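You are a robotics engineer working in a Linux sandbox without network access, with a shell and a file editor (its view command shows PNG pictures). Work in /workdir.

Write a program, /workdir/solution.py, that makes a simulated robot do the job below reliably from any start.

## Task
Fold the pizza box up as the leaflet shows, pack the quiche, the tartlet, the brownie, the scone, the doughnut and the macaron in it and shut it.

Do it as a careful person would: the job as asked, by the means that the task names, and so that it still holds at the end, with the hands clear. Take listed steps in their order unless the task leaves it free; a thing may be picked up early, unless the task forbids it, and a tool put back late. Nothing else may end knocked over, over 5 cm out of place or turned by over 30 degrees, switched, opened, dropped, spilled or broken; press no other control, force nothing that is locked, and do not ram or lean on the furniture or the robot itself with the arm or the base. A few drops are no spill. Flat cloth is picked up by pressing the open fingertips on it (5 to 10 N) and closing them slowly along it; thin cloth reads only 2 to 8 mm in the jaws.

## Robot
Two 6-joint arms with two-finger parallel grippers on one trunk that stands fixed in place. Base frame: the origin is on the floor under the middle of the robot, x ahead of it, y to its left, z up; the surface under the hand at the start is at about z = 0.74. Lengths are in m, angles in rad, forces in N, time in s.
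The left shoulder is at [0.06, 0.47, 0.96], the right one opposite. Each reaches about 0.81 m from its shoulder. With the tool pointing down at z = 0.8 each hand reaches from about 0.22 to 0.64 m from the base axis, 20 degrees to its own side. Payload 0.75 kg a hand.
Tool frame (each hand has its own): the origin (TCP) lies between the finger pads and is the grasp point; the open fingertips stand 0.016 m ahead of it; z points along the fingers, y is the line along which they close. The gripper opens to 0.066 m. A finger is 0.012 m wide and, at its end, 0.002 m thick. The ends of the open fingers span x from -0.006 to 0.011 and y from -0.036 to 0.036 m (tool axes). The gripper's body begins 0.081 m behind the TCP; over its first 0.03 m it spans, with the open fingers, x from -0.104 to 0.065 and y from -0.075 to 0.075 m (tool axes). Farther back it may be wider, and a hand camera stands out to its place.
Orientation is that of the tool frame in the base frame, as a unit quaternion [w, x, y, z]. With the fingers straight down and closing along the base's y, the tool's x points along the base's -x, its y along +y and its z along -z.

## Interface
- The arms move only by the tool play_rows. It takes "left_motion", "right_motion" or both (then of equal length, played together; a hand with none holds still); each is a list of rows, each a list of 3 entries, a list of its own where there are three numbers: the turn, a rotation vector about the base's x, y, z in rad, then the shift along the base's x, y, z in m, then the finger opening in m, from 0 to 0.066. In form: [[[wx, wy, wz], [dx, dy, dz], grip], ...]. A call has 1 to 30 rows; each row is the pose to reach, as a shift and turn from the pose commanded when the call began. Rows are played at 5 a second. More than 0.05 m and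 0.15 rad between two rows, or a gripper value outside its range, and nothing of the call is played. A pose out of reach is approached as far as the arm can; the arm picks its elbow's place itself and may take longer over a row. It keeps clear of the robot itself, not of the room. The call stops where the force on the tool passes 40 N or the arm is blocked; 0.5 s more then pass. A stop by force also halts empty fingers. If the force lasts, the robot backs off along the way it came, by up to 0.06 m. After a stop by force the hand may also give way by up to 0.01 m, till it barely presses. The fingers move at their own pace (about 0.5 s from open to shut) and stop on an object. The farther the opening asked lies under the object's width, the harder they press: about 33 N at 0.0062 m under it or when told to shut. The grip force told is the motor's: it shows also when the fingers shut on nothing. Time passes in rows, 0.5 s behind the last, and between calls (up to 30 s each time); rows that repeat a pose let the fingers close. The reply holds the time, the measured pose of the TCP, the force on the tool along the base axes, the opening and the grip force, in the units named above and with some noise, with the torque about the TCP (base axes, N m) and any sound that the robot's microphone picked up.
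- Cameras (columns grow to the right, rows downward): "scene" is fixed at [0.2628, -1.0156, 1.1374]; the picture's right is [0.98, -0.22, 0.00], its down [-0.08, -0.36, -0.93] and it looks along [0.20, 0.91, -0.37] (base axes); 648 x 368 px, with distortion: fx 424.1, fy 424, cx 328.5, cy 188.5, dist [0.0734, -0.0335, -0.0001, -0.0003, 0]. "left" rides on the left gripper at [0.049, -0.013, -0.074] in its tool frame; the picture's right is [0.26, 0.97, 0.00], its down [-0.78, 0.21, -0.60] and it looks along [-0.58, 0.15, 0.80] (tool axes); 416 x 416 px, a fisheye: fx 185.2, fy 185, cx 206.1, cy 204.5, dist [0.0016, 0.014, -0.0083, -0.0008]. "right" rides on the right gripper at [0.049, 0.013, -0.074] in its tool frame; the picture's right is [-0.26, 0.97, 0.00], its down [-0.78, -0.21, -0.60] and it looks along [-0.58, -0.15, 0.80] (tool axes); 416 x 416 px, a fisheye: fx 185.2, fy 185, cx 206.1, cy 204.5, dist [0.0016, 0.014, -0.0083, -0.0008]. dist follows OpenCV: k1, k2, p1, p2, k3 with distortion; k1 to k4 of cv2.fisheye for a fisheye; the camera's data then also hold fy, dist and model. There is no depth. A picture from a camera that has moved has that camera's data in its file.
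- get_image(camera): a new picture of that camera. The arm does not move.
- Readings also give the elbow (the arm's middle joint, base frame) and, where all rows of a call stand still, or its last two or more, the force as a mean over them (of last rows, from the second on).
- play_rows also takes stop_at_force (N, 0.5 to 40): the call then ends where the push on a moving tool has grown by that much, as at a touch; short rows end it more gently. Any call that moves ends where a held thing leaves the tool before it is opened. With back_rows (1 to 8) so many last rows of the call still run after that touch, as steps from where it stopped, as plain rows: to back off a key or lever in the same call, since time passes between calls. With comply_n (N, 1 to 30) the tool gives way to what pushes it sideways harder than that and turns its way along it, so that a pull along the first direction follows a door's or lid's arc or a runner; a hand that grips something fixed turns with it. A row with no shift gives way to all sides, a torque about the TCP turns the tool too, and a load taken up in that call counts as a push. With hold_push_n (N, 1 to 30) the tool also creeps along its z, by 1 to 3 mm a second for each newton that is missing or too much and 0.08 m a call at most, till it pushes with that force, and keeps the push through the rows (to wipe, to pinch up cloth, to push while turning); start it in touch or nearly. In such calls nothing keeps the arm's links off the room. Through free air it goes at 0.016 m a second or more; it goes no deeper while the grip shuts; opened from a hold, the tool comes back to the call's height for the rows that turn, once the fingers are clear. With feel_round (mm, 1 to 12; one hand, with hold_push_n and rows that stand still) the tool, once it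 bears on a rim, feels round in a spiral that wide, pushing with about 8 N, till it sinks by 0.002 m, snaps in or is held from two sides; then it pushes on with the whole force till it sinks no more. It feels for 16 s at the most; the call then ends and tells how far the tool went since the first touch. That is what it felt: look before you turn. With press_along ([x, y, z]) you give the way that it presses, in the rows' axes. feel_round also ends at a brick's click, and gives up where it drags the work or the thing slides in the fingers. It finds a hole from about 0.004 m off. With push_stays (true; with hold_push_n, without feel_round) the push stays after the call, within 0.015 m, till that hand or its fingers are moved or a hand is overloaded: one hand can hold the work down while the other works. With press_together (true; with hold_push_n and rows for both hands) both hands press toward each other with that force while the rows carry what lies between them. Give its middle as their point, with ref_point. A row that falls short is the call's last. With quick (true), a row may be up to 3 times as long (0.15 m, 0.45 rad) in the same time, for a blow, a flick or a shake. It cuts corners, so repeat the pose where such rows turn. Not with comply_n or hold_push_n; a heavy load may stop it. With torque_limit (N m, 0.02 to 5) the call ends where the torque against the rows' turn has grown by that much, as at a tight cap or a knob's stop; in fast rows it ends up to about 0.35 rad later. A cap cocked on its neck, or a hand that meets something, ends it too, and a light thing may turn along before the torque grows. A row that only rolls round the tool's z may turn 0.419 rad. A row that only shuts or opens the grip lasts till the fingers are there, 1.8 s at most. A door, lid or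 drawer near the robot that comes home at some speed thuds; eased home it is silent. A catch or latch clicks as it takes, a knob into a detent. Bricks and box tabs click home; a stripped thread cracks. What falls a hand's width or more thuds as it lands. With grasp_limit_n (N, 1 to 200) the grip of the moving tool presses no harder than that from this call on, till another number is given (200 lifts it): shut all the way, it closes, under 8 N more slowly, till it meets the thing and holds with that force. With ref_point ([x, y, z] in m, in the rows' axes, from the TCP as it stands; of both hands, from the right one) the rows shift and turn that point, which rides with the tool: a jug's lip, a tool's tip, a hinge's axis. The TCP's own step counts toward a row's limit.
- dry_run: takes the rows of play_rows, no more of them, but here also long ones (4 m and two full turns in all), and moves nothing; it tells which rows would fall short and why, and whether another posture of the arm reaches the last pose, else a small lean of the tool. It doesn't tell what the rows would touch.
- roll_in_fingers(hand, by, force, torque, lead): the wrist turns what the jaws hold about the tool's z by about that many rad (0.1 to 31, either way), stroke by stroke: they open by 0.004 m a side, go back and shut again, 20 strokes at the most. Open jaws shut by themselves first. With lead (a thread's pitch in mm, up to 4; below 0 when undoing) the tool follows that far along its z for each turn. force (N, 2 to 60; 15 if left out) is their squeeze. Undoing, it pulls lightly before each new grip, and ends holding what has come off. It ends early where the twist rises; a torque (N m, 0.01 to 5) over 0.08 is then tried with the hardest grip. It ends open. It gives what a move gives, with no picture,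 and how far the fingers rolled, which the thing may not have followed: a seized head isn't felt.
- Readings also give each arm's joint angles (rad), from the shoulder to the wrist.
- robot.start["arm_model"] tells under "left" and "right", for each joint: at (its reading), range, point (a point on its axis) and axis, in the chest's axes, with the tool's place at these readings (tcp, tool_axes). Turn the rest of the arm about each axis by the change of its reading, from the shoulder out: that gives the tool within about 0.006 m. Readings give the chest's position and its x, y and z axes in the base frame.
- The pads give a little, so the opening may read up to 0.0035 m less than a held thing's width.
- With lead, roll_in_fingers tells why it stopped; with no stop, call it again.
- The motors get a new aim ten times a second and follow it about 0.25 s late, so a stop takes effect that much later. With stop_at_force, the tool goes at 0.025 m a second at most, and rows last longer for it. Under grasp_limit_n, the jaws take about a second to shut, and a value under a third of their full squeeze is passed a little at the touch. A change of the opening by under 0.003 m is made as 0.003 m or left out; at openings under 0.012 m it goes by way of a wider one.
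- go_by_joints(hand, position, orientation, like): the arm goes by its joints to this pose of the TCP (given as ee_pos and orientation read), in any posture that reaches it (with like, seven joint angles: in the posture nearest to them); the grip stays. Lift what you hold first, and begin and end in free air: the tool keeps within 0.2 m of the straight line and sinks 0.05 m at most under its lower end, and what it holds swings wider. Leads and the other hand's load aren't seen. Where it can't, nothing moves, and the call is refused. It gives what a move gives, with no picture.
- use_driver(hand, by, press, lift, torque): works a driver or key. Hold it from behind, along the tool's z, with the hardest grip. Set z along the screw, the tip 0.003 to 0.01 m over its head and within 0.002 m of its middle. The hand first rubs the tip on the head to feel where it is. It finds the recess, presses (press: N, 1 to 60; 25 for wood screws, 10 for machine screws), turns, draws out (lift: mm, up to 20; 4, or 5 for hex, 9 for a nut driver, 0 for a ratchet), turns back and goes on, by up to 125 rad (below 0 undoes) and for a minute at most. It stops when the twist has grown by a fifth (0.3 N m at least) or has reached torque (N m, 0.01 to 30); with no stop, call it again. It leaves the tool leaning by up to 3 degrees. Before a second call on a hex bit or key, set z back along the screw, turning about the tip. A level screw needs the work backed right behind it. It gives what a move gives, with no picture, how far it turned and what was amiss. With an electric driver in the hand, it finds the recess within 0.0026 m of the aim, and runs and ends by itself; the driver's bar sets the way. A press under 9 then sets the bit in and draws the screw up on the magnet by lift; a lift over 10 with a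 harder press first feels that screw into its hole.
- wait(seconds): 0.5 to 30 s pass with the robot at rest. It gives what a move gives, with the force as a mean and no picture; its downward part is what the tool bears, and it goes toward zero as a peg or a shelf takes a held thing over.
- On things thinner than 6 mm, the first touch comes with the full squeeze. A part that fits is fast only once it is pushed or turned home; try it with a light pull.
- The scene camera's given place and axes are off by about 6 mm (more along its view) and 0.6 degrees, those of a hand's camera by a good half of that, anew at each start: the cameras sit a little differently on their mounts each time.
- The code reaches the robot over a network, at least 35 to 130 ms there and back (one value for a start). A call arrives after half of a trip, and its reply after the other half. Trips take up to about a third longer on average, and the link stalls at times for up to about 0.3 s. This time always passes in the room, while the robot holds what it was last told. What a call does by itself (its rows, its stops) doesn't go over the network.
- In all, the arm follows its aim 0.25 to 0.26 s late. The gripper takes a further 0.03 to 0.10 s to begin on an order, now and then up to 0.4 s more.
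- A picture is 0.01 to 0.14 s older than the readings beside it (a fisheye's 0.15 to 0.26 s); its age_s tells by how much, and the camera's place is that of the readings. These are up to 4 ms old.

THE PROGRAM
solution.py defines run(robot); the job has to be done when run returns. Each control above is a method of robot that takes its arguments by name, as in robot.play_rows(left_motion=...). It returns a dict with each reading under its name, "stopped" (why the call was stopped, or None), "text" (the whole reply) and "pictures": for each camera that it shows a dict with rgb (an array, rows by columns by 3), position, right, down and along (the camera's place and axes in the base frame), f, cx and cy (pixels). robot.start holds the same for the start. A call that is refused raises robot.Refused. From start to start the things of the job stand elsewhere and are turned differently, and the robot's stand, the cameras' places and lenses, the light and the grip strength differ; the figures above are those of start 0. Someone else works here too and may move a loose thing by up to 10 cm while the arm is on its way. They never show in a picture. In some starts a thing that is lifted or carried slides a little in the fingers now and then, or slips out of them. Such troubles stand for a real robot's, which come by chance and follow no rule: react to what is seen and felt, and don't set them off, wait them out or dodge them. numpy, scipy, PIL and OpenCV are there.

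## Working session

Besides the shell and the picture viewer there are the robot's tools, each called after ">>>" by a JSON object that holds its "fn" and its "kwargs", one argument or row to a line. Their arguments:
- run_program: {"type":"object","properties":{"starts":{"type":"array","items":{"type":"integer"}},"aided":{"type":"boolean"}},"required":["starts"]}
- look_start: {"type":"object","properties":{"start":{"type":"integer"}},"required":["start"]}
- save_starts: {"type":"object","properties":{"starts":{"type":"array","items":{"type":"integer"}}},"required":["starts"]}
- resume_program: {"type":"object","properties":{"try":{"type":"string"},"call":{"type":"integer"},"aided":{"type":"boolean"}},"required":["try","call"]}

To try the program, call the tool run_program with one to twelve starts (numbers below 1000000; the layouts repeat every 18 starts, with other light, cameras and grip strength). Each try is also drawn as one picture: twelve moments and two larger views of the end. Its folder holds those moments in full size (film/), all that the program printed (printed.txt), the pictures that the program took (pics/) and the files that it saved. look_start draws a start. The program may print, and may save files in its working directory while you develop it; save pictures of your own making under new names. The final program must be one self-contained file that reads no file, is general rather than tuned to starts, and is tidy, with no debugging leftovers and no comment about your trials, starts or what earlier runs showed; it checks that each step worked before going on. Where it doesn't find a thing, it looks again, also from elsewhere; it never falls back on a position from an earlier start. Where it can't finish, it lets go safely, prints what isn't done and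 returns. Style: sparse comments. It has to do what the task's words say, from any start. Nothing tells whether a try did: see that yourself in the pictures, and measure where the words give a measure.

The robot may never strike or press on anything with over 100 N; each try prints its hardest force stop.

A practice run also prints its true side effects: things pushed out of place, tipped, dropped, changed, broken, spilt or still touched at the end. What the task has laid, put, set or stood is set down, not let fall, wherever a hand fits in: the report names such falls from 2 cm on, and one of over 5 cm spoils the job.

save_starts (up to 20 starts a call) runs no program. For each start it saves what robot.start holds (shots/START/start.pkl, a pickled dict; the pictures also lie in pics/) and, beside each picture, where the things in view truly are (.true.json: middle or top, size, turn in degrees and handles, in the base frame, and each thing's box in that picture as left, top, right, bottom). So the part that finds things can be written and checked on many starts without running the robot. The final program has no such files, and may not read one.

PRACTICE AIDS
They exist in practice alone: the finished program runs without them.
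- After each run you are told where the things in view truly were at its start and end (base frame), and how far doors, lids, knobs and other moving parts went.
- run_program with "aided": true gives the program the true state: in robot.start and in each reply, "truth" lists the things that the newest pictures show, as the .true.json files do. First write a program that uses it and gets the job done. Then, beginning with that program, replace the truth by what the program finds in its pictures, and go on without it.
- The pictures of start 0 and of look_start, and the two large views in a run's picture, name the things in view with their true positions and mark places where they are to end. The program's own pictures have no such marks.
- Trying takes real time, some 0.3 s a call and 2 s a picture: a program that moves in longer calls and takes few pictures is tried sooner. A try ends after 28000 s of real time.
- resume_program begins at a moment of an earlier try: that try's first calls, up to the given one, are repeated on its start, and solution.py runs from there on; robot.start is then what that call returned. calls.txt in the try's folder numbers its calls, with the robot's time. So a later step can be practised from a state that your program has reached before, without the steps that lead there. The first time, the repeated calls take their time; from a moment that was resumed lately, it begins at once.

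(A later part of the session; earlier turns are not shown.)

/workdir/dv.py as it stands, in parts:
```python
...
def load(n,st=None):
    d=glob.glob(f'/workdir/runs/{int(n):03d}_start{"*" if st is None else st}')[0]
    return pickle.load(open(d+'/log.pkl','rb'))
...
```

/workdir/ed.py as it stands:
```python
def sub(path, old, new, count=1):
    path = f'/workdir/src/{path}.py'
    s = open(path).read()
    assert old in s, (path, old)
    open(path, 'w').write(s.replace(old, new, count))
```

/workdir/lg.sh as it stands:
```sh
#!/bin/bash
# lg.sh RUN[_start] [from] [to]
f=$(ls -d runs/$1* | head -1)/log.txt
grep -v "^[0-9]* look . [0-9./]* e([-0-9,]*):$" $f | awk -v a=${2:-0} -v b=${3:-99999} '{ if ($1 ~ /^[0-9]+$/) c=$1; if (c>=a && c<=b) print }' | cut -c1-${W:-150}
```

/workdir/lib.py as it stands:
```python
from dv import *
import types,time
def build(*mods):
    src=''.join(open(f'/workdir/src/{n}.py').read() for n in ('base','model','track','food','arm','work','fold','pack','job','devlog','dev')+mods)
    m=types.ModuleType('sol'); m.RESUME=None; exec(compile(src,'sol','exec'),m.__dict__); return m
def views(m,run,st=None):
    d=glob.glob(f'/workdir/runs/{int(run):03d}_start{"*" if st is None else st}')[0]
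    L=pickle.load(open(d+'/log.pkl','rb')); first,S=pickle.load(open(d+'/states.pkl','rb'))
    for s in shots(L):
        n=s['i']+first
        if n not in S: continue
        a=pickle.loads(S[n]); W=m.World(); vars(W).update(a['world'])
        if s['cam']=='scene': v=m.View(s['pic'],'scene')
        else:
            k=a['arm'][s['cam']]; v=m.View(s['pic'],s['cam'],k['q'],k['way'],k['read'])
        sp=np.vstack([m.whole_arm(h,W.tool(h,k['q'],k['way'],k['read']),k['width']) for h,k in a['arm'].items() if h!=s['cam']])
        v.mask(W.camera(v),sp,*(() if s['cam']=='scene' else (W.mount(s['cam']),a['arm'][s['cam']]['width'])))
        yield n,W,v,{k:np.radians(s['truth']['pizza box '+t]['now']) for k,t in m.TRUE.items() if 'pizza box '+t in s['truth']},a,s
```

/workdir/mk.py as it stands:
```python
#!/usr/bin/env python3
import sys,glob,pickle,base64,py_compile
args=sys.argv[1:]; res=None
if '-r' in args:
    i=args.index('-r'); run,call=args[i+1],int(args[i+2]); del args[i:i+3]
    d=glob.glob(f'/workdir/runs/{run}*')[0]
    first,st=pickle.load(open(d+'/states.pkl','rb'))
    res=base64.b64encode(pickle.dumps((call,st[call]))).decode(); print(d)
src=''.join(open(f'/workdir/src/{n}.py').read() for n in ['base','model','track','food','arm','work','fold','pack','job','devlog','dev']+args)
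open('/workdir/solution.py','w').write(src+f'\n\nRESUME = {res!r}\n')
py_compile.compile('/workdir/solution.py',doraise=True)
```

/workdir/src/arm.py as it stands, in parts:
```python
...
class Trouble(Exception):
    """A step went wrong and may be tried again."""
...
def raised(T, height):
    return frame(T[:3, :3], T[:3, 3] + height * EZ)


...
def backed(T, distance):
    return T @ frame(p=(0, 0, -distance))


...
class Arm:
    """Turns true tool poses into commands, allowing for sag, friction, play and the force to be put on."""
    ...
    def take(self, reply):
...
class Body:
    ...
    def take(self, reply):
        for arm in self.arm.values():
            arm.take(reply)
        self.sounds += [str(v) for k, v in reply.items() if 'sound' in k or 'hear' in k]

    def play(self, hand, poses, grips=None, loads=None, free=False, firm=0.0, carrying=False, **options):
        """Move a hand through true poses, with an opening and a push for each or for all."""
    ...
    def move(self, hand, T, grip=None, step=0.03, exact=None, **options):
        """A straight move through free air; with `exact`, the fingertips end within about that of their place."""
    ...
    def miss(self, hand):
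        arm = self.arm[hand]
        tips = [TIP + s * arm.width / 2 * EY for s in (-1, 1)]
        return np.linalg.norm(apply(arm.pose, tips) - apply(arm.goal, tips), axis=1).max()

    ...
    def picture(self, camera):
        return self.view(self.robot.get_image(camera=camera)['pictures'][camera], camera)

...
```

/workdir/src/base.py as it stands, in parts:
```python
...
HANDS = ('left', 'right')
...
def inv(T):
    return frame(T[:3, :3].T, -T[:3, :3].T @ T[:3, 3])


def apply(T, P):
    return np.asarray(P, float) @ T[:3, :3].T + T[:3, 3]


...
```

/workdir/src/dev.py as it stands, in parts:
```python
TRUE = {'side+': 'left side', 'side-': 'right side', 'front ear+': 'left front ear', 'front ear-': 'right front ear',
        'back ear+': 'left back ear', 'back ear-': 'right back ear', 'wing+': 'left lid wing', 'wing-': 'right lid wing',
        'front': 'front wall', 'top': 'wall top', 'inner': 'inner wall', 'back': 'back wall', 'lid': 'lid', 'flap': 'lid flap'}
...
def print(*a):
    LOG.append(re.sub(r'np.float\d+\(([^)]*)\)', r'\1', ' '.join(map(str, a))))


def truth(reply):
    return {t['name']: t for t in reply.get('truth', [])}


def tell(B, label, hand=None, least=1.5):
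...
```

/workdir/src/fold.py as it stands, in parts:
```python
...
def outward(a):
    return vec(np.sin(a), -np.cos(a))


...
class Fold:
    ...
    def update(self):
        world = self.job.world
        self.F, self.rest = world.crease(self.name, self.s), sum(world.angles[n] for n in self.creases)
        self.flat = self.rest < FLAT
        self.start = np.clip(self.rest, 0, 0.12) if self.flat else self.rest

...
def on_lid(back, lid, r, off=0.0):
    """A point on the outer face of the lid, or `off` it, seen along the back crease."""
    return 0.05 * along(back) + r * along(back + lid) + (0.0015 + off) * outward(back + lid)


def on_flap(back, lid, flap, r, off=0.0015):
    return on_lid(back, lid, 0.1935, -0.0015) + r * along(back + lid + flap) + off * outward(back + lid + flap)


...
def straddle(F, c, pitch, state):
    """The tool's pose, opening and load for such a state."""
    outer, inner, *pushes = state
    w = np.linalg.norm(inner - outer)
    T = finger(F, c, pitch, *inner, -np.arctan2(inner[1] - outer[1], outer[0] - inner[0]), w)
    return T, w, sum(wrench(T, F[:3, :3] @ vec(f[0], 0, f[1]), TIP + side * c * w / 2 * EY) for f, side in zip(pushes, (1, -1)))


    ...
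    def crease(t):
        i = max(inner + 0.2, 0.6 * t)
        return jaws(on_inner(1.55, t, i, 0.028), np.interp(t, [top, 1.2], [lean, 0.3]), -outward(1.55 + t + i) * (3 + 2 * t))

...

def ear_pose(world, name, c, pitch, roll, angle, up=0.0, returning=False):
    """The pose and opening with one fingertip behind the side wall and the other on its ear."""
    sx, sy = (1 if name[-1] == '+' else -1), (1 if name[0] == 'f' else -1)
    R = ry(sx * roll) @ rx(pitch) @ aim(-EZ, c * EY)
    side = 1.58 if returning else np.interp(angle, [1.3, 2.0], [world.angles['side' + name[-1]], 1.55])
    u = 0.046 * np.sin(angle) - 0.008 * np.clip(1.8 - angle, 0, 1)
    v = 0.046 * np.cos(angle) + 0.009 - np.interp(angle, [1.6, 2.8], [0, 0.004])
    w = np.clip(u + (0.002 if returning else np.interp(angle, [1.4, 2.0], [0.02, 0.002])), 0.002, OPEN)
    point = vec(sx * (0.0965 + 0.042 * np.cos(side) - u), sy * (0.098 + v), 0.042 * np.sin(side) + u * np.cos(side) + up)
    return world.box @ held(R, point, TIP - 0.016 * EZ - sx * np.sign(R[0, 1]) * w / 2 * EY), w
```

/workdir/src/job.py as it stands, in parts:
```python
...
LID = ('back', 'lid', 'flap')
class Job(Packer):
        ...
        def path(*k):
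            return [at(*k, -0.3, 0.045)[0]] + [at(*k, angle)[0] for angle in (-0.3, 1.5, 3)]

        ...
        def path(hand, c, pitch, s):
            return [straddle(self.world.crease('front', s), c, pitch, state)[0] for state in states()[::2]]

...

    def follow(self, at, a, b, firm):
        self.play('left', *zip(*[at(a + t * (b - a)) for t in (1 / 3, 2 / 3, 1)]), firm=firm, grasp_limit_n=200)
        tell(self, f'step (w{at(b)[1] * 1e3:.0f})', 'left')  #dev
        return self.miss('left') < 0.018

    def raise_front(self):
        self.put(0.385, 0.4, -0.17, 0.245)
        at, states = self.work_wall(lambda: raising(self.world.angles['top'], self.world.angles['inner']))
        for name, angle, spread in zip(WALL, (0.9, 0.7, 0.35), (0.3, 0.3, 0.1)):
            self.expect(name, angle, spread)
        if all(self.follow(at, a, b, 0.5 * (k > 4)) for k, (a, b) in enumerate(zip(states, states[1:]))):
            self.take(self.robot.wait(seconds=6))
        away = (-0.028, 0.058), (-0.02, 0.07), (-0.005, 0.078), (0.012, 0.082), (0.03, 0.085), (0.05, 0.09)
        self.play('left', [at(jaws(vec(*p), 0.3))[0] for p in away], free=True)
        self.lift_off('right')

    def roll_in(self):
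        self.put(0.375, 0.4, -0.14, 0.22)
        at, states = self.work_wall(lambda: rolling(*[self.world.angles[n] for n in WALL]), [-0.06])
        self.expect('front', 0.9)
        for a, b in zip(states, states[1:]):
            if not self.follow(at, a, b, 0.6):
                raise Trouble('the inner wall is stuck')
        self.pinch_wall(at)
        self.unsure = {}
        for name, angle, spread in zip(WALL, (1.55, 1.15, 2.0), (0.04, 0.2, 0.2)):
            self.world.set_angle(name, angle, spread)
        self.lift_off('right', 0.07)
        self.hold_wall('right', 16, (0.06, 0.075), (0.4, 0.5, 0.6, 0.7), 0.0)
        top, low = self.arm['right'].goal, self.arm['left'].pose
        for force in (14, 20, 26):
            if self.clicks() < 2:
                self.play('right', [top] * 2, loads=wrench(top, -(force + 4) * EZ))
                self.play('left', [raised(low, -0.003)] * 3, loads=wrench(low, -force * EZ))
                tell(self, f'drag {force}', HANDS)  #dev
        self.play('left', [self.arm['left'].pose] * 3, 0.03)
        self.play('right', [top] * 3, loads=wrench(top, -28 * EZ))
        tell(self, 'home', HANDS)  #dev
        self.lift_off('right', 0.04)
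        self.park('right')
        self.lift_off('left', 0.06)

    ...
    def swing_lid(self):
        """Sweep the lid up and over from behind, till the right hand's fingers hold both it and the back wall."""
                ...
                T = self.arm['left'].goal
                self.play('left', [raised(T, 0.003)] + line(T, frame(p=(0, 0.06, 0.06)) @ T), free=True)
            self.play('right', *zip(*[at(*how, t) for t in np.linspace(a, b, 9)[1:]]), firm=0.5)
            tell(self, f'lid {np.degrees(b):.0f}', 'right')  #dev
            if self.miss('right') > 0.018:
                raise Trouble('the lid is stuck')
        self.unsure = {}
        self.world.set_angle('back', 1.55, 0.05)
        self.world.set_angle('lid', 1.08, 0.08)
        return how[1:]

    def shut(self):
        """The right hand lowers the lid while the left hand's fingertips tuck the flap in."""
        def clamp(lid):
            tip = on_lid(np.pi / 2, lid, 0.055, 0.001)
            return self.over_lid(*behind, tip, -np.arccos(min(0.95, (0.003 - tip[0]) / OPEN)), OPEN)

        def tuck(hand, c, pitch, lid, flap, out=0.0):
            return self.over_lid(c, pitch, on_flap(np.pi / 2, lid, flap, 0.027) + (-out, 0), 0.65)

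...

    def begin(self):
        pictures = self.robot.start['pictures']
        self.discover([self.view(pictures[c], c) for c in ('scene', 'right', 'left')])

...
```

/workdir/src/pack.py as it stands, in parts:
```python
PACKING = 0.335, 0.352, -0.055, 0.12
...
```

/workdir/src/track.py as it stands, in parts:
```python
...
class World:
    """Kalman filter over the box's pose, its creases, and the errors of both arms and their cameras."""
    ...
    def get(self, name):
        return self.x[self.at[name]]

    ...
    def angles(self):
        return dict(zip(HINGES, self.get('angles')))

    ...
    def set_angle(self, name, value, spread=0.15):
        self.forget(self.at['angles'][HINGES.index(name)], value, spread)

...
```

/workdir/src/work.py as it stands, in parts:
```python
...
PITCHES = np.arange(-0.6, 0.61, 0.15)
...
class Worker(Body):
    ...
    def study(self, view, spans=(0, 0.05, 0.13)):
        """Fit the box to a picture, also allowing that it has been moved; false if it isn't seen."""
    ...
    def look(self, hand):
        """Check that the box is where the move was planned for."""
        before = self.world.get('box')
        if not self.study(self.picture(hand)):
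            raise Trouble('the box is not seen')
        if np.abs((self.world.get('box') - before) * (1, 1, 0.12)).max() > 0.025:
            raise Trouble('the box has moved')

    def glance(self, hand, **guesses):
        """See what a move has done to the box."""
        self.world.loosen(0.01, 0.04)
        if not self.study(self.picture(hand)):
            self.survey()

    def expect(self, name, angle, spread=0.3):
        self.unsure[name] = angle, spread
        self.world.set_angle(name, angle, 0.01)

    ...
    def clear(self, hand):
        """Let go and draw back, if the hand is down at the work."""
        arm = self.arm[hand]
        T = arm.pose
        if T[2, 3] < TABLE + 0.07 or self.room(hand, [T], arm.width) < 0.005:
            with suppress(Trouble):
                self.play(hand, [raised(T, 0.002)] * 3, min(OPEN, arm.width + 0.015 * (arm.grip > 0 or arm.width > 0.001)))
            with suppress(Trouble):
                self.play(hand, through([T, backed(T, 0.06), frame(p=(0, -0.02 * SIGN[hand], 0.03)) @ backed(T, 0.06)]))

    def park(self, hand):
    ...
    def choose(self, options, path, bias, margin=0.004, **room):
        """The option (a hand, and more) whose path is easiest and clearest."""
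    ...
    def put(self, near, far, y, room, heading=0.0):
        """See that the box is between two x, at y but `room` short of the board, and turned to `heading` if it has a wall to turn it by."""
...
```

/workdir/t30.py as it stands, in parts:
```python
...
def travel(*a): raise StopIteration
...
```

```bash
cd /workdir; ./lg.sh 070 | sed -E 's/\[(be|fe|top)[^]]*\] ?//g'
```

```text
691 see quiche 1.00 (543,129,750) e(2,4) z759 tilt0
691 see tartlet 0.91 (561,209,750) e(-0,4) z759 tilt0
691 see brownie 0.99 (465,147,750) e(4,2) z760 tilt0 turn e-0
691 see scone 1.00 (481,228,750) e(0,3) z763 tilt0
691 see doughnut 1.00 (385,167,750) e(3,2) z761 tilt0
691 see macaron 1.00 (403,246,750) e(1,1) z761 tilt0
691 == quiche: fe+=90 be-=87 w+=91 w-=95 top=81 flap=53 box(371,-91,741,-3,t0)
  chose right side- -1 0.0 cost 0.00 strain 0.00
696 look r 0.88/186 e(5,8,1) : s+=89 s-=89 be+=87 front=90 inner=98 back=12
700 put at [ 0.347 -0.055  0.   ]: box(345,-65,741,-2,t0) r(1,0,-3) w40 g0 F(-0,0,-2)
701 look r 0.90/190 e(3,8,1) :
  chose left 0.15 0.75 cost 1.00 strain 0.62
  chose left -0.02 0.68 cost 0.23 strain 0.00
706 see quiche 1.00 (539,132,750) e(-2,7) z759 tilt0
709 gripped: l(-0,1,-1) w49 g2 F(1,-1,-0)
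711 look l 0.73/92 e(5,3,1) :
713 set: l(1,1,3) w49 g2 F(-1,3,1)
715 look l 0.87/107 e(6,4,1) :
715 see quiche 1.00 (388,-129,743) e(8,0) z752 tilt0
715 == tartlet:
  chose left 0 0.52 cost 0.70 strain 0.54
  chose left -0.48 0.45 cost 0.10 strain 0.05
718 see tartlet 0.93 (554,214,750) e(-7,9) z759 tilt0
721 gripped: l(0,-1,0) w48 g6 F(-2,1,1)
723 look l 0.82/57 e(5,2,1) :
725 set: l(2,-0,2) w48 g5 F(-1,2,0)
727 look l 0.85/85 e(6,4,1) :
727 see tartlet 0.91 (313,-129,743) e(5,1) z752 tilt0
727 == brownie:
  chose left 0 0.45 cost 0.70 strain 0.57
  chose left -0.67 0.45 cost 0.04 strain 0.04
730 see brownie 0.97 (463,151,750) e(2,6) z760 tilt0 turn e-0
733 gripped: l(2,0,-0) w40 g3 F(-0,1,0)
735 look l 0.88/76 e(4,2,1) :
737 set: l(3,-1,-1) w40 g3 F(-1,1,0)
739 look l 0.89/76 e(4,3,1) :
739 see brownie 0.90 (384,-74,743) e(4,-1) z753 tilt0 turn e1
739 == scone:
  chose left 0 0.45 cost 0.23 strain 0.10
  chose left -1.12 0.45 cost 0.18 strain 0.00
742 see scone 1.00 (479,232,750) e(-2,7) z763 tilt0
747 gripped: l(0,0,0) w42 g1 F(-0,0,-0)
749 look l 0.85/52 e(3,3,1) :
751 set: l(2,-2,1) w42 g1 F(-1,2,0)
753 look l 0.89/74 e(4,5,1) :
753 see scone 0.84 (314,-102,743) e(7,-28) z756 tilt0
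753 == scone:
  chose left 0 0.45 cost 0.22 strain 0.09
  chose left -1.75 0.52 cost 0.71 strain 0.48
756 see scone 0.86 (314,-70,743) e(7,4) z756 tilt0
scone: it has moved
759 look l 0.93/249 e(5,4,1) : fe-=90
759 == doughnut:
  chose left 0 0.45 cost 0.22 strain 0.08
  chose left -1.35 0.38 cost 0.22 strain 0.00
762 see doughnut 0.98 (382,172,750) e(-0,7) z761 tilt0
767 gripped: l(1,-1,2) w42 g4 F(1,-1,-0)
769 look l 0.90/166 e(4,4,1) :
771 set: l(2,-2,1) w43 g5 F(-2,2,1)
773 look l 0.92/175 e(4,4,1) :
773 see doughnut 0.85 (385,-18,743) e(3,4) z754 tilt0
773 == macaron:
  chose left 0 0.22 cost 0.07 strain 0.00
  chose left -0.58 0.15 cost 0.05 strain 0.00
776 see macaron 1.00 (398,250,750) e(-4,5) z761 tilt0
780 gripped: l(1,0,1) w43 g4 F(2,-1,-1)
782 look l 0.90/206 e(4,2,1) :
784 set: l(1,1,0) w43 g5 F(0,0,2)
786 look l 0.93/208 e(4,4,1) [inner~110 !]:
786 see macaron 1.00 (313,-16,743) e(3,2) z754 tilt0
786 == shut:
  chose left 0 0.6 0 cost 0.60 strain 0.00
789 look l 0.89/283 e(4,4,1) [inner~111 !]:
793 on wall: l(-1,-1,1) w66 g0 F(-2,1,16)
  chose right -1 0.0 cost 0.00 strain 0.00
  doubts {'side-': (88, 88)}
796 look r 0.56/228 0.54/227 0.56/229 e(6,7,2) [inner~110 !]:
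799 lid 34: lid=6 r(2,-1,-1) w0 g18 F(1,-0,-2)
800 lid 69: lid=13 r(2,-2,1) w10 g0 F(-0,-1,-2)
801 lid 109: be+=90 be-=90 back=89 lid=11 r(-0,-2,-1) w66 g0 F(-3,-2,1)
802 lid 126: lid=33 r(3,-2,1) w65 g0 F(-2,-4,1)
803 lid 143: lid=51 r(4,-0,-0) w65 g0 F(0,-4,2)
805 lid 155: lid=60 box(343,-61,741,-2,t0) r(2,2,2) w66 g0 F(0,-2,2)
  chose left -1 -0.3 cost 0.55 strain 0.25
809 look l 0.93/314 e(6,4,2) [inner~111 !]: lid=66
812 in: lid=70 flap=89 l(3,5,-1) w0 g26 F(-2,6,2) r(-2,2,0) w65 g0 F(-0,-4,2)
814 down 69: back=86 lid=78 flap=72 box(343,-64,741,-2,t0) l(3,1,1) w0 g25 F(1,2,2) r(0,-1,-1) w66 g1 F(-1,-2,2)
816 down 73: lid=82 flap=62 l(2,1,1) w0 g26 F(1,2,2) r(-0,-1,-0) w66 g0 F(-2,-2,1)
818 down 76: lid=86 flap=60 l(-0,1,0) w0 g26 F(1,3,3) r(-0,-1,-1) w66 g0 F(-2,-3,2)
820 down 80: lid=89 flap=42 l(0,1,5) w0 g26 F(-2,7,8) r(-0,-2,-0) w66 g1 F(-2,-5,2)
821 more: flap=35 l(1,1,3) w0 g26 F(-1,4,5) r(-0,-2,-2) w66 g0 F(-2,-5,9)
  doubts {'back': (88, 85)}
824 look l 0.75/287 e(7,17,1) [inner~110 !] [flap~92 !]: be+=91 back=89
826 press: be+=90 lid=92 flap=-33 l(0,2,0) w0 g26 F(-2,4,13) r(-1,-1,-5) w66 g1 F(1,-2,3)
828 right off: flap=-40 l(0,2,-0) w0 g26 F(-1,4,13) r(1,1,2) w66 g0 F(1,0,-1)
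830 look l 0.88/277 e(5,3,2) [inner~112 !] [lid~67 lead 12] [flap~92 !]: back=84 lid=69 flap=-5
```

View /workdir/runs/070_start3/film.png

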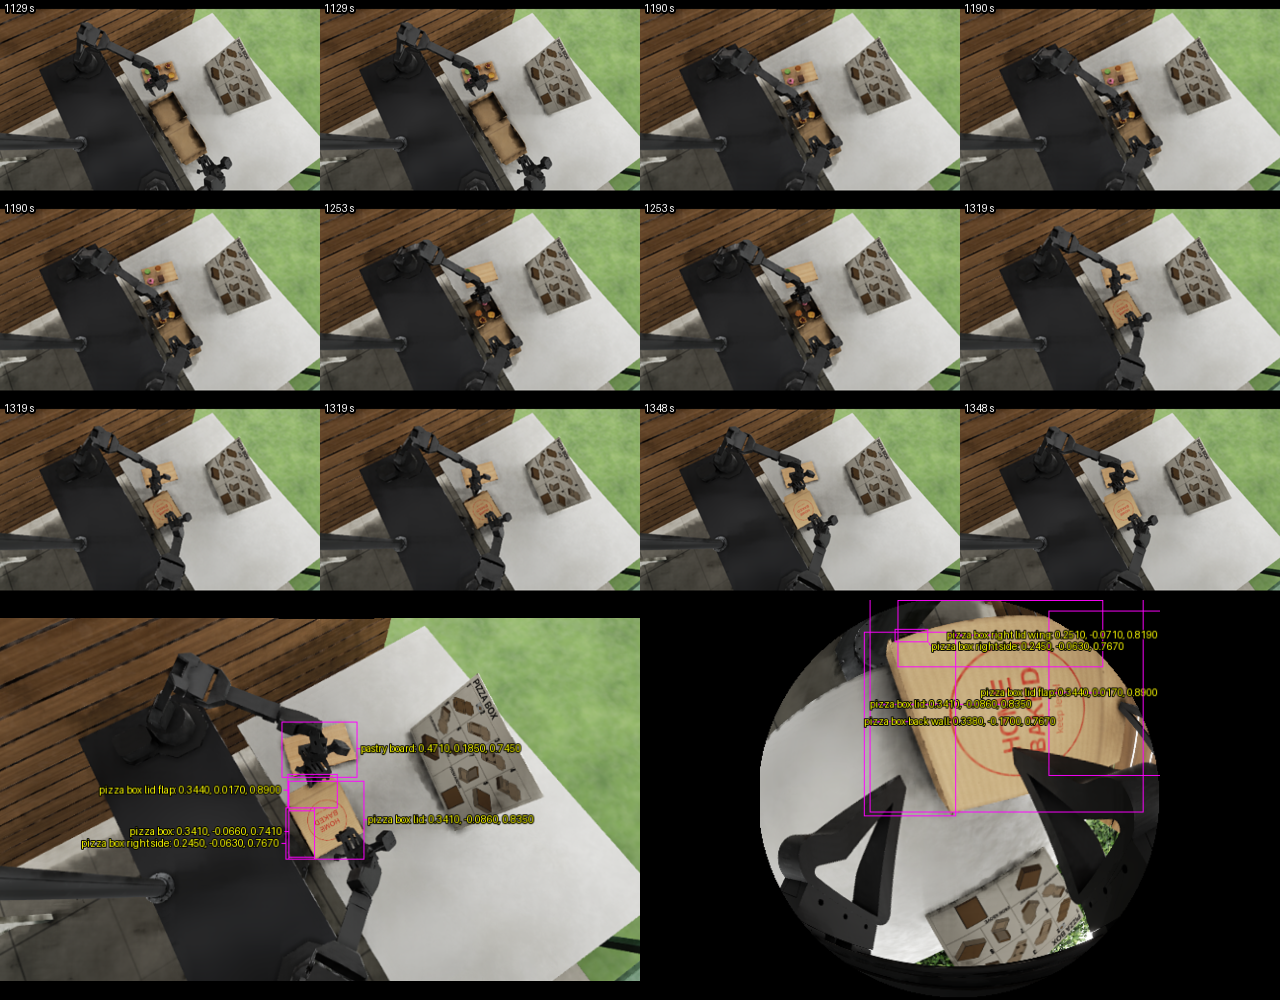

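```bash
cd /workdir; cat src/model.py | head -75; ./lg.sh 065 686 | sed -E 's/\[(be|fe|top)[^]]*\] ?//g'
```

```text
# The box's own frame: x toward its left side, y toward its front, z up from the middle of the card.
TABLE, CARD = 0.74, 0.003


def make_panels():
    def mirrored(points):
        return points + [(-x, y) for x, y in points[::-1]]

    panels = {'base': (None, (0, 0), (1, 0), mirrored([(.0965, -.1015), (.0965, .1015)]))}
    for name, parent, at, way, half in [
            ('front', 'base', .1015, 1, [(.098, .1015), (.098, .1515)]),
            ('top', 'front', .1515, 1, [(.094, .1515), (.094, .1585)]),
            ('inner', 'top', .1585, 1, [(.0935, .1585), (.091, .2058)]),
            ('back', 'base', -.1015, -1, [(.097, -.1515), (.097, -.1015)]),
            ('lid', 'back', -.1515, -1, [(.092, -.345), (.092, -.1515)]),
            ('flap', 'lid', -.345, -1, [(.075, -.3866), (.0874, -.345)])]:
        panels[name] = (parent, (0, at), (0, way), mirrored(half))
    for s, tag in ((1, '+'), (-1, '-')):
        for name, parent, at, way, shape in [
                ('side', 'base', (.0965, 0), (1, 0), [(.0965, -.098), (.1461, -.098), (.1461, .098), (.0965, .098)]),
                ('front ear', 'side' + tag, (.12, .098), (0, 1),
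                 [(.0998, .098), (.1461, .098), (.1461, .1325), (.1349, .1575), (.0998, .1575)]),
                ('back ear', 'side' + tag, (.12, -.098), (0, -1),
                 [(.0995, -.1551), (.1344, -.1551), (.1443, -.1351), (.1443, -.098), (.0995, -.098)]),
                ('wing', 'lid', (.092, -.25), (1, 0),
                 [(.092, -.3384), (.1338, -.3217), (.1338, -.2024), (.1162, -.172), (.1, -.1587), (.092, -.155)])]:
            panels[name + tag] = (parent, (s * at[0], at[1]), (s * way[0], way[1]), [(s * x, y) for x, y in shape[::s]])
    return panels


PANELS = make_panels()
NAMES = list(PANELS)
HINGES = NAMES[1:]
WALL = ('front', 'top', 'inner')
CUT, HOLE, FOLD = range(3)


def lineage(name):
    return [] if name == 'base' else lineage(PANELS[name][0]) + [name]


def make_marks():
    """Points along every edge and crease: panel, kind, hinge, place, outward direction."""
    marks = []

    def add(name, kind, hinge, a, b):
        a, b = vec(*a, 0), vec(*b, 0)
        n = max(1, int(np.linalg.norm(b - a) / 0.005))
        for t in (np.arange(n) + 0.5) / n:
            marks.append((NAMES.index(name), kind, hinge, a + t * (b - a), np.cross(unit(b - a), EZ)))

    for name, (_, _, _, shape) in PANELS.items():
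        near = [n for n in HINGES if n == name or PANELS[n][0] == name]
        for a, b in zip(shape, shape[1:] + shape[:1]):
            on = [n for n in near if all(abs(np.dot(np.subtract(p, PANELS[n][1]), PANELS[n][2])) < 1e-4 for p in (a, b))]
            if on:
                add(name, FOLD, NAMES.index(on[0]), a, b)
            elif name == 'inner' and a[1] == b[1]:
                for x0, x1, y in ((.091, .073, .2058), (.068, .038, .2087), (.033, -.033, .2058),
                                  (-.038, -.068, .2087), (-.073, -.091, .2058)):
                    add(name, CUT, 0, (x0, y), (x1, y))
            else:
                add(name, CUT, 0, a, b)
    for x0, x1 in ((.035, .0715), (-.0715, -.035)):
        slot = [(x0, .092), (x0, .0973), (x1, .0973), (x1, .092)]
        for a, b in zip(slot, slot[1:] + slot[:1]):
            add('base', HOLE, 0, a, b)
    return [np.array(column) for column in zip(*marks)]


MARK_PANEL, MARK_KIND, MARK_HINGE, MARK_AT, MARK_OUT = make_marks()
MOVED_BY = np.array([[h in lineage(n) for h in HINGES] for n in NAMES])

686 look r 0.76/209 e(2,6,2) [back~13 lead 40]: fe+=90
686 == shut:
  chose left 0 0.6 0 cost 0.60 strain 0.00
691 look l 0.87/304 e(7,5,2) :
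693 on wall: l(0,0,-1) w66 g0 F(-0,-2,14)
  chose right -1 0.0 cost 0.00 strain 0.00
  doubts {'side-': (89, 89), 'wing+': (91, 91), 'back': (12, 12)}
696 look r 0.56/241 0.51/236 0.57/237 e(5,4,2) :
699 lid 34: lid=5 r(1,-1,-1) w0 g17 F(2,-1,-1)
700 lid 69: lid=12 r(2,-1,1) w10 g0 F(-1,-2,-2)
701 lid 109: be+=89 be-=89 back=88 r(2,-0,0) w66 g0 F(-1,-3,1)
702 lid 126: back=90 lid=29 r(3,-3,-0) w66 g0 F(-1,-4,1)
703 lid 143: lid=47 r(3,-1,1) w65 g0 F(-2,-3,2)
705 lid 155: lid=57 box(370,-86,741,-2,t0) r(0,1,3) w66 g1 F(-1,-1,4)
  chose left -1 -0.15 cost 0.45 strain 0.30
709 look l 0.84/229 e(5,12,1) [back~85 !] [lid~68 !]: lid=60
712 in: lid=58 flap=74 l(3,4,-1) w0 g26 F(-2,4,0) r(-3,3,3) w66 g0 F(-1,-3,3)
714 down 71: lid=60 flap=85 box(374,-77,741,-3,t0) l(6,5,-2) w0 g26 F(3,2,-1) r(6,-3,6) w66 g1 F(-3,-6,12)
716 down 74: lid=63 flap=88 l(6,5,-2) w0 g26 F(2,4,-2) r(7,-1,7) w66 g1 F(-3,-8,17)
718 down 77: lid=65 flap=91 l(6,6,-1) w0 g26 F(2,4,-3) r(7,-0,7) w66 g2 F(-3,-10,19)
720 down 80: be+=91 be-=91 lid=68 flap=97 box(373,-73,741,-2,t0) l(4,4,-1) w0 g25 F(2,4,-5) r(7,2,8) w66 g1 F(-2,-9,25)
721 more: l(4,5,-3) w0 g26 F(3,4,-6) r(6,1,10) w66 g2 F(-4,-11,32)
724 look l 0.83/299 e(7,3,2) : lid=92 flap=89 box(364,-77,741,-1,t0)
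726 press: be+=90 be-=90 l(-1,6,-10) w0 g26 F(-1,2,4) r(-3,1,-10) w66 g1 F(3,-2,13)
728 right off: l(-1,5,-10) w0 g26 F(-3,2,5) r(0,1,2) w66 g0 F(2,2,0)
730 look l 0.89/348 e(1,5,1) [lid~86 lead 8 !]:
732 look l 0.90/358 e(1,5,1) [lid~85 !]:
733 look s 0.92/470 e(1,9,0) [lid~84 !]:
```

```bash
cd /workdir; cat t14.py | head -40; python3 t14.py 070:809 070:824 070:753 2>&1 | tail -3
```

```text
from lib import *
m=build()
ims=[];lab=[]
for arg in sys.argv[1:]:
    run,call=arg.split(':'); run,_,st=run.partition('/')
    for n,W,v,T,a,s in views(m,run,st or None):
        if n==int(call):
            C,(p,pts,uv,nn,g,t,cr,free)=W.marks(v,W.frames(),True)
            im=cv2.resize(np.clip(v.cam['rgb']*1.25,0,255).astype(np.uint8),None,fx=1.5,fy=1.5,interpolation=cv2.INTER_CUBIC).copy()
            e=cv2.Canny(cv2.resize(v.robot*255,None,fx=1.5,fy=1.5),50,100)>0; im[e]=(255,0,0)
            for (x,y),f in zip(uv*1.5+.25,free): cv2.circle(im,(int(x),int(y)),1,(0,255,0) if f else (0,0,255),-1)
            ims.append(im[:520]);lab.append(arg)
sheet(ims,2,labels=lab)
```

View /workdir/v/a.png

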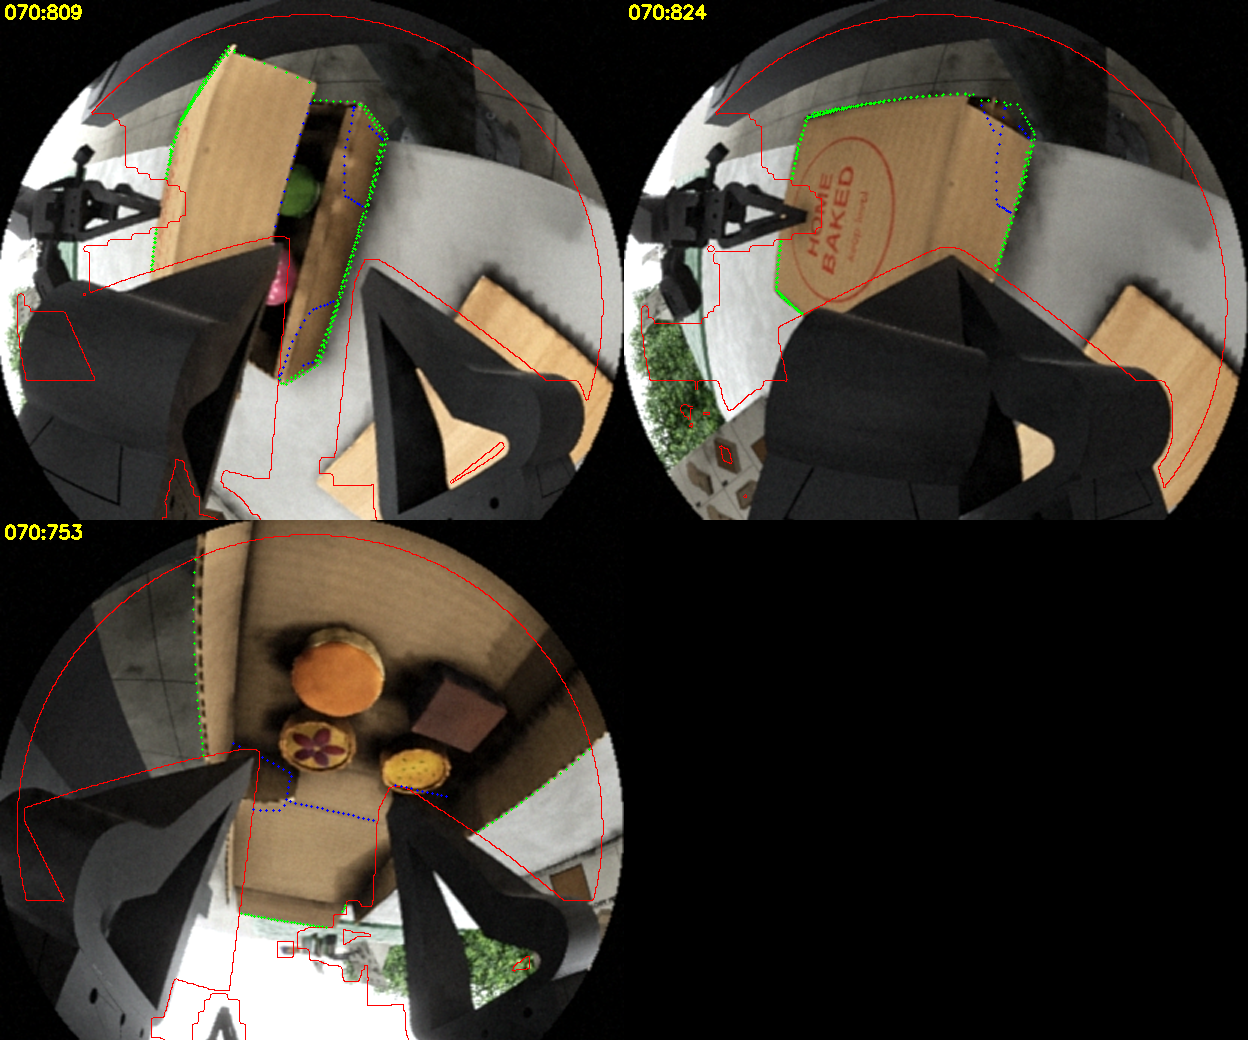

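```bash
cd /workdir; cat lib.py; cat > t31.py <<'E'
from lib import *
import pickle,glob
m=build()
run=sys.argv[1]; a,b=int(sys.argv[2]),int(sys.argv[3])
d=glob.glob(f'runs/{run}*')[0]
first,st=pickle.load(open(d+'/states.pkl','rb')); log=pickle.load(open(d+'/log.pkl','rb'))
for n in range(a,b):
    s=pickle.loads(st[n]); W=m.World(); vars(W).update(s['world'])
    A=m.Arm.__new__(m.Arm); vars(A).update(s['arm']['left']); A.world=W
    t=m.truth(log[n-first][2]); tr={k:t['pizza box '+m.TRUE[k]]['now'] for k in m.LID if 'pizza box '+m.TRUE[k] in t}
    tip=m.apply(m.inv(W.box),m.apply(A.pose,m.TIP)); goal=m.apply(m.inv(W.box),m.apply(A.goal,m.TIP))
    print(n,log[n-first][0],{k:round(np.degrees(W.angles[k]),1) for k in m.LID},tr,np.round(tip*1e3),np.round(goal*1e3), np.round(np.array(t['pizza box']['centre'])*1e3) if 'pizza box' in t else '', np.round(W.get('box')*1e3))
E
python3 t31.py 070 808 822; python3 t31.py 065 708 722
```

```text
from dv import *
import types,time
def build(*mods):
    src=''.join(open(f'/workdir/src/{n}.py').read() for n in ('base','model','track','food','arm','work','fold','pack','job','devlog','dev')+mods)
    m=types.ModuleType('sol'); m.RESUME=None; exec(compile(src,'sol','exec'),m.__dict__); return m
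def views(m,run,st=None):
    d=glob.glob(f'/workdir/runs/{int(run):03d}_start{"*" if st is None else st}')[0]
    L=pickle.load(open(d+'/log.pkl','rb')); first,S=pickle.load(open(d+'/states.pkl','rb'))
    for s in shots(L):
        n=s['i']+first
        if n not in S: continue
        a=pickle.loads(S[n]); W=m.World(); vars(W).update(a['world'])
        if s['cam']=='scene': v=m.View(s['pic'],'scene')
        else:
            k=a['arm'][s['cam']]; v=m.View(s['pic'],s['cam'],k['q'],k['way'],k['read'])
        sp=np.vstack([m.whole_arm(h,W.tool(h,k['q'],k['way'],k['read']),k['width']) for h,k in a['arm'].items() if h!=s['cam']])
        v.mask(W.camera(v),sp,*(() if s['cam']=='scene' else (W.mount(s['cam']),a['arm'][s['cam']]['width'])))
        yield n,W,v,{k:np.radians(s['truth']['pizza box '+t]['now']) for k,t in m.TRUE.items() if 'pizza box '+t in s['truth']},a,s
808 play_rows {'back': np.float64(88.8), 'lid': np.float64(65.9), 'flap': np.float64(55.8)} {'back': 90.5, 'lid': 65.5, 'flap': 52.1} [ -6. 141. 114.] [ -5. 140. 117.] [342. -60. 741.] [351. -58.  -4.]
809 get_image {'back': np.float64(90.1), 'lid': np.float64(65.3), 'flap': np.float64(55.2)} {'back': 90.5, 'lid': 65.5, 'flap': 52.1} [ -4. 139. 114.] [ -5. 107. 119.] [342. -60. 741.] [348. -56.  -5.]
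810 play_rows {'back': np.float64(90.1), 'lid': np.float64(65.3), 'flap': np.float64(55.2)} {'back': 90.5, 'lid': 65.6, 'flap': 52.1} [ -2. 107. 121.] [ -5. 107. 119.] [342. -60. 741.] [348. -56.  -5.]
811 play_rows {'back': np.float64(90.1), 'lid': np.float64(65.3), 'flap': np.float64(55.2)} {'back': 90.5, 'lid': 65.6, 'flap': 52.1} [ -3. 108. 119.] [ -5.  81. 106.] [342. -60. 741.] [348. -56.  -5.]
812 play_rows {'back': np.float64(90.1), 'lid': np.float64(65.3), 'flap': np.float64(55.2)} {'back': 87.9, 'lid': 69.6, 'flap': 88.8} [ -2.  87. 105.] [ -5.  81. 106.] [343. -60. 741.] [348. -56.  -5.]
813 play_rows {'back': np.float64(90.1), 'lid': np.float64(65.3), 'flap': np.float64(55.2)} {'back': 86.9, 'lid': 73.5, 'flap': 83.2} [ -1.  85. 104.] [-5. 84. 94.] [343. -60. 741.] [348. -56.  -5.]
814 play_rows {'back': np.float64(90.1), 'lid': np.float64(65.3), 'flap': np.float64(55.2)} {'back': 85.9, 'lid': 77.8, 'flap': 71.6} [-1. 86. 95.] [-5. 84. 94.] [343. -64. 741.] [348. -56.  -5.]
815 play_rows {'back': np.float64(90.1), 'lid': np.float64(65.3), 'flap': np.float64(55.2)} {'back': 86.5, 'lid': 79.0, 'flap': 62.8} [-2. 86. 94.] [-5. 87. 82.] [342. -64. 741.] [348. -56.  -5.]
816 play_rows {'back': np.float64(90.1), 'lid': np.float64(65.3), 'flap': np.float64(55.2)} {'back': 86.5, 'lid': 82.2, 'flap': 61.9} [-3. 88. 83.] [-5. 87. 82.] [342. -65. 741.] [348. -56.  -5.]
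817 play_rows {'back': np.float64(90.1), 'lid': np.float64(65.3), 'flap': np.float64(55.2)} {'back': 86.8, 'lid': 82.4, 'flap': 60.4} [-3. 88. 82.] [-5. 88. 69.] [342. -65. 741.] [348. -56.  -5.]
818 play_rows {'back': np.float64(90.1), 'lid': np.float64(65.3), 'flap': np.float64(55.2)} {'back': 86.9, 'lid': 86.1, 'flap': 59.5} [-5. 90. 69.] [-5. 88. 69.] [341. -65. 741.] [348. -56.  -5.]
819 play_rows {'back': np.float64(90.1), 'lid': np.float64(65.3), 'flap': np.float64(55.2)} {'back': 86.9, 'lid': 86.1, 'flap': 59.1} [-5. 90. 69.] [-5. 89. 57.] [341. -65. 741.] [348. -56.  -5.]
820 play_rows {'back': np.float64(90.1), 'lid': np.float64(65.3), 'flap': np.float64(55.2)} {'back': 87.1, 'lid': 88.8, 'flap': 42.3} [-4. 90. 62.] [-5. 89. 57.] [341. -66. 741.] [348. -56.  -5.]
821 play_rows {'back': np.float64(90.1), 'lid': np.float64(65.3), 'flap': np.float64(55.2)} {'back': 87.3, 'lid': 89.5, 'flap': 34.7} [-4. 90. 59.] [ -5. 124.  59.] [341. -66. 741.] [348. -56.  -5.]
708 play_rows {'back': np.float64(88.8), 'lid': np.float64(65.9), 'flap': np.float64(54.6)} {'back': 90.5, 'lid': 60.5, 'flap': 52.2} [ -5. 141. 115.] [ -5. 140. 117.] [368. -86. 741.] [377. -87. -14.]
709 get_image {'back': np.float64(84.8), 'lid': np.float64(68.2), 'flap': np.float64(55.0)} {'back': 90.5, 'lid': 60.5, 'flap': 52.2} [ -4. 131. 108.] [ -5. 110. 109.] [368. -86. 741.] [373. -74. -16.]
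710 play_rows {'back': np.float64(84.8), 'lid': np.float64(68.2), 'flap': np.float64(55.0)} {'back': 90.5, 'lid': 60.4, 'flap': 52.2} [ -3. 108. 110.] [ -5. 110. 109.] [369. -86. 741.] [373. -74. -16.]
711 play_rows {'back': np.float64(84.8), 'lid': np.float64(68.2), 'flap': np.float64(55.0)} {'back': 90.5, 'lid': 60.3, 'flap': 52.2} [ -5. 110. 111.] [-5. 83. 96.] [369. -86. 741.] [373. -74. -16.]
712 play_rows {'back': np.float64(84.8), 'lid': np.float64(68.2), 'flap': np.float64(55.0)} {'back': 90.5, 'lid': 58.5, 'flap': 74.0} [-1. 87. 95.] [-5. 83. 96.] [370. -85. 741.] [373. -74. -16.]
713 play_rows {'back': np.float64(84.8), 'lid': np.float64(68.2), 'flap': np.float64(55.0)} {'back': 90.5, 'lid': 58.1, 'flap': 82.7} [ 1. 89. 92.] [-5. 85. 86.] [374. -77. 741.] [373. -74. -16.]
714 play_rows {'back': np.float64(84.8), 'lid': np.float64(68.2), 'flap': np.float64(55.0)} {'back': 90.5, 'lid': 60.1, 'flap': 85.0} [ 1. 90. 84.] [-5. 85. 86.] [374. -77. 741.] [373. -74. -16.]
715 play_rows {'back': np.float64(84.8), 'lid': np.float64(68.2), 'flap': np.float64(55.0)} {'back': 90.5, 'lid': 61.0, 'flap': 85.8} [ 1. 92. 81.] [-5. 87. 76.] [374. -76. 741.] [373. -74. -16.]
716 play_rows {'back': np.float64(84.8), 'lid': np.float64(68.2), 'flap': np.float64(55.0)} {'back': 90.5, 'lid': 62.6, 'flap': 87.8} [ 1. 93. 75.] [-5. 87. 76.] [374. -76. 741.] [373. -74. -16.]
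717 play_rows {'back': np.float64(84.8), 'lid': np.float64(68.2), 'flap': np.float64(55.0)} {'back': 90.6, 'lid': 63.4, 'flap': 88.0} [ 1. 94. 72.] [-5. 88. 66.] [374. -75. 741.] [373. -74. -16.]
718 play_rows {'back': np.float64(84.8), 'lid': np.float64(68.2), 'flap': np.float64(55.0)} {'back': 90.5, 'lid': 65.0, 'flap': 90.9} [ 1. 94. 65.] [-5. 88. 66.] [374. -75. 741.] [373. -74. -16.]
719 play_rows {'back': np.float64(84.8), 'lid': np.float64(68.2), 'flap': np.float64(55.0)} {'back': 90.6, 'lid': 65.8, 'flap': 91.5} [ 1. 95. 62.] [-5. 89. 56.] [374. -74. 741.] [373. -74. -16.]
720 play_rows {'back': np.float64(84.8), 'lid': np.float64(68.2), 'flap': np.float64(55.0)} {'back': 90.6, 'lid': 67.7, 'flap': 96.6} [-1. 93. 55.] [-5. 89. 56.] [373. -73. 741.] [373. -74. -16.]
721 play_rows {'back': np.float64(84.8), 'lid': np.float64(68.2), 'flap': np.float64(55.0)} {'back': 90.6, 'lid': 68.1, 'flap': 97.1} [-2. 94. 52.] [ -5. 124.  58.] [373. -73. 741.] [373. -74. -16.]
```

```bash
cd /workdir; cp src/job.py src/job_v1.py; python3 - <<'E'
import sys,re
sys.path.insert(0,'/workdir')
from ed import sub
s=open('src/job.py').read()
a=s.index('    def shut(self):'); b=s.index('    def begin(self):')
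new='''    def tuck(self):
        """Take the lid over from the right hand with the left, and guide the flap in behind the front wall."""
        def at(hand, c, pitch, state):
            return straddle(self.world.crease('back'), c, pitch, state)

        def over():
            return tucking(self.world.angles['lid'], self.world.angles['flap'] - 0.3, push=0) + [(0, 0.025), (0, 0.025), (0, 0), (0, 0)]

        how = self.choose(product(['left'], (-1, 1), PITCHES), lambda *k: [at(*k, s)[0] for s in (over(), tucking(1.37, 1.95), pressing(1.6))],
                          lambda hand, c, pitch: abs(pitch), margin=-1)
        self.travel('left', *at(*how, over())[:2])
        self.look('left')
        flap, at = self.world.angles['flap'], partial(at, *how)
        self.move('left', *at(over())[:2])
        self.move('left', *at(tucking(1.25, flap - 0.2))[:2], step=0.01, exact=0.002)
        tell(self, 'on lid', HANDS)  #dev
        self.expect('flap', 1.2, 0.5)
        self.follow(at, [tucking(1.25, a, push=(a - flap) / (1.9 - flap)) for a in np.linspace(flap, 1.9, 4)], 0.5)
        self.unsure = {}
        for name, angle, spread in zip(LID, (1.55, 1.27, 1.85), (0.05, 0.05, 0.1)):
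            self.world.set_angle(name, angle, spread)
        self.look('left')
        self.follow(at, [tucking(1.25, 1.9), tucking(1.31, 1.95), tucking(1.37, 1.95), tucking(1.43, 1.92, 0.018), pressing(1.43)], 0.5)
        self.world.set_angle('lid', 1.43, 0.05)
        self.expect('flap', 1.35, 0.4)
        self.look('left')
        if self.world.angles['flap'] < 1.3:
            raise Trouble('the flap is outside')
        self.follow(at, [pressing(lid, force) for lid, force in ((1.43, 2), (1.52, 4), (1.61, 7))], 0)

    def shut(self):
        self.put(*PACKING)
        self.swing_lid()
        self.tuck()
        self.take(self.robot.wait(seconds=15))
        self.move('right', backed(raised(self.arm['right'].goal, 0.01), 0.08))
        tell(self, 'right off', HANDS)  #dev
        self.move('left', raised(self.arm['left'].goal, 0.1), step=0.01)
        self.world.set_angle('flap', 1.55, 0.05)
        self.unsure = {}
        self.expect('lid', 1.5, 0.25)
        self.glance('left')

'''
s=s[:a]+new+s[b:]
open('src/job.py','w').write(s)
sub('job','''    def follow(self, at, a, b, firm):
        self.play('left', *zip(*[at(a + t * (b - a)) for t in (1 / 3, 2 / 3, 1)]), firm=firm, grasp_limit_n=200)
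        tell(self, f'step (w{at(b)[1] * 1e3:.0f})', 'left')  #dev
        return self.miss('left') < 0.018
''','''    def follow(self, at, states, firm):
        """Take the left hand's fingertips through these states."""
        for a, b in zip(states, states[1:]):
            self.play('left', *zip(*[at(a + t * (b - a)) for t in (1 / 3, 2 / 3, 1)]), firm=firm, grasp_limit_n=200)
            tell(self, f'step (w{at(b)[1] * 1e3:.0f})', 'left')  #dev
            if self.miss('left') > 0.018:
                raise Trouble('the card does not give way')
''')
sub('job','''        if all(self.follow(at, a, b, 0.5 * (k > 4)) for k, (a, b) in enumerate(zip(states, states[1:]))):
            self.take(self.robot.wait(seconds=6))
''','''        with suppress(Trouble):
            self.follow(at, states[:6], 0)
            self.follow(at, states[5:], 0.5)
            self.take(self.robot.wait(seconds=6))
''')
sub('job','''        for a, b in zip(states, states[1:]):
            if not self.follow(at, a, b, 0.6):
                raise Trouble('the inner wall is stuck')
''','''        self.follow(at, states, 0.6)
''')
sub('job','''        self.world.set_angle('lid', 1.08, 0.08)
        return how[1:]
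''','''        self.world.set_angle('lid', 1.05, 0.08)
''')
sub('fold','''def ear_pose(''','''def tucking(lid, flap, r=0.028, push=1.0):
    """One fingertip on the lid and the other on its flap, seen along the back crease."""
    back = np.pi / 2
    return np.array([on_lid(back, lid, 0.166), on_flap(back, lid, flap, r), -outward(back + lid) * 2 * push,
                     -outward(back + lid + flap) * 0.16 / r * push])


def pressing(lid, force=2.0):
    """One fingertip on the lid and the other clear of the front wall."""
    tip = on_lid(np.pi / 2, lid, 0.166)
    return np.array([tip, tip - (0.058, 0.014), (0, -force), (0, 0)])


def ear_pose(''')
E
cat > src/m4.py <<'E'


def job(robot):
    B = begin(robot, Job)
    B.shut()
    B.take(B.robot.wait(seconds=30)); B.study(B.picture('left'))
E
./mk.py m4 -r 070 786
```

```text
/workdir/runs/070_start3
```

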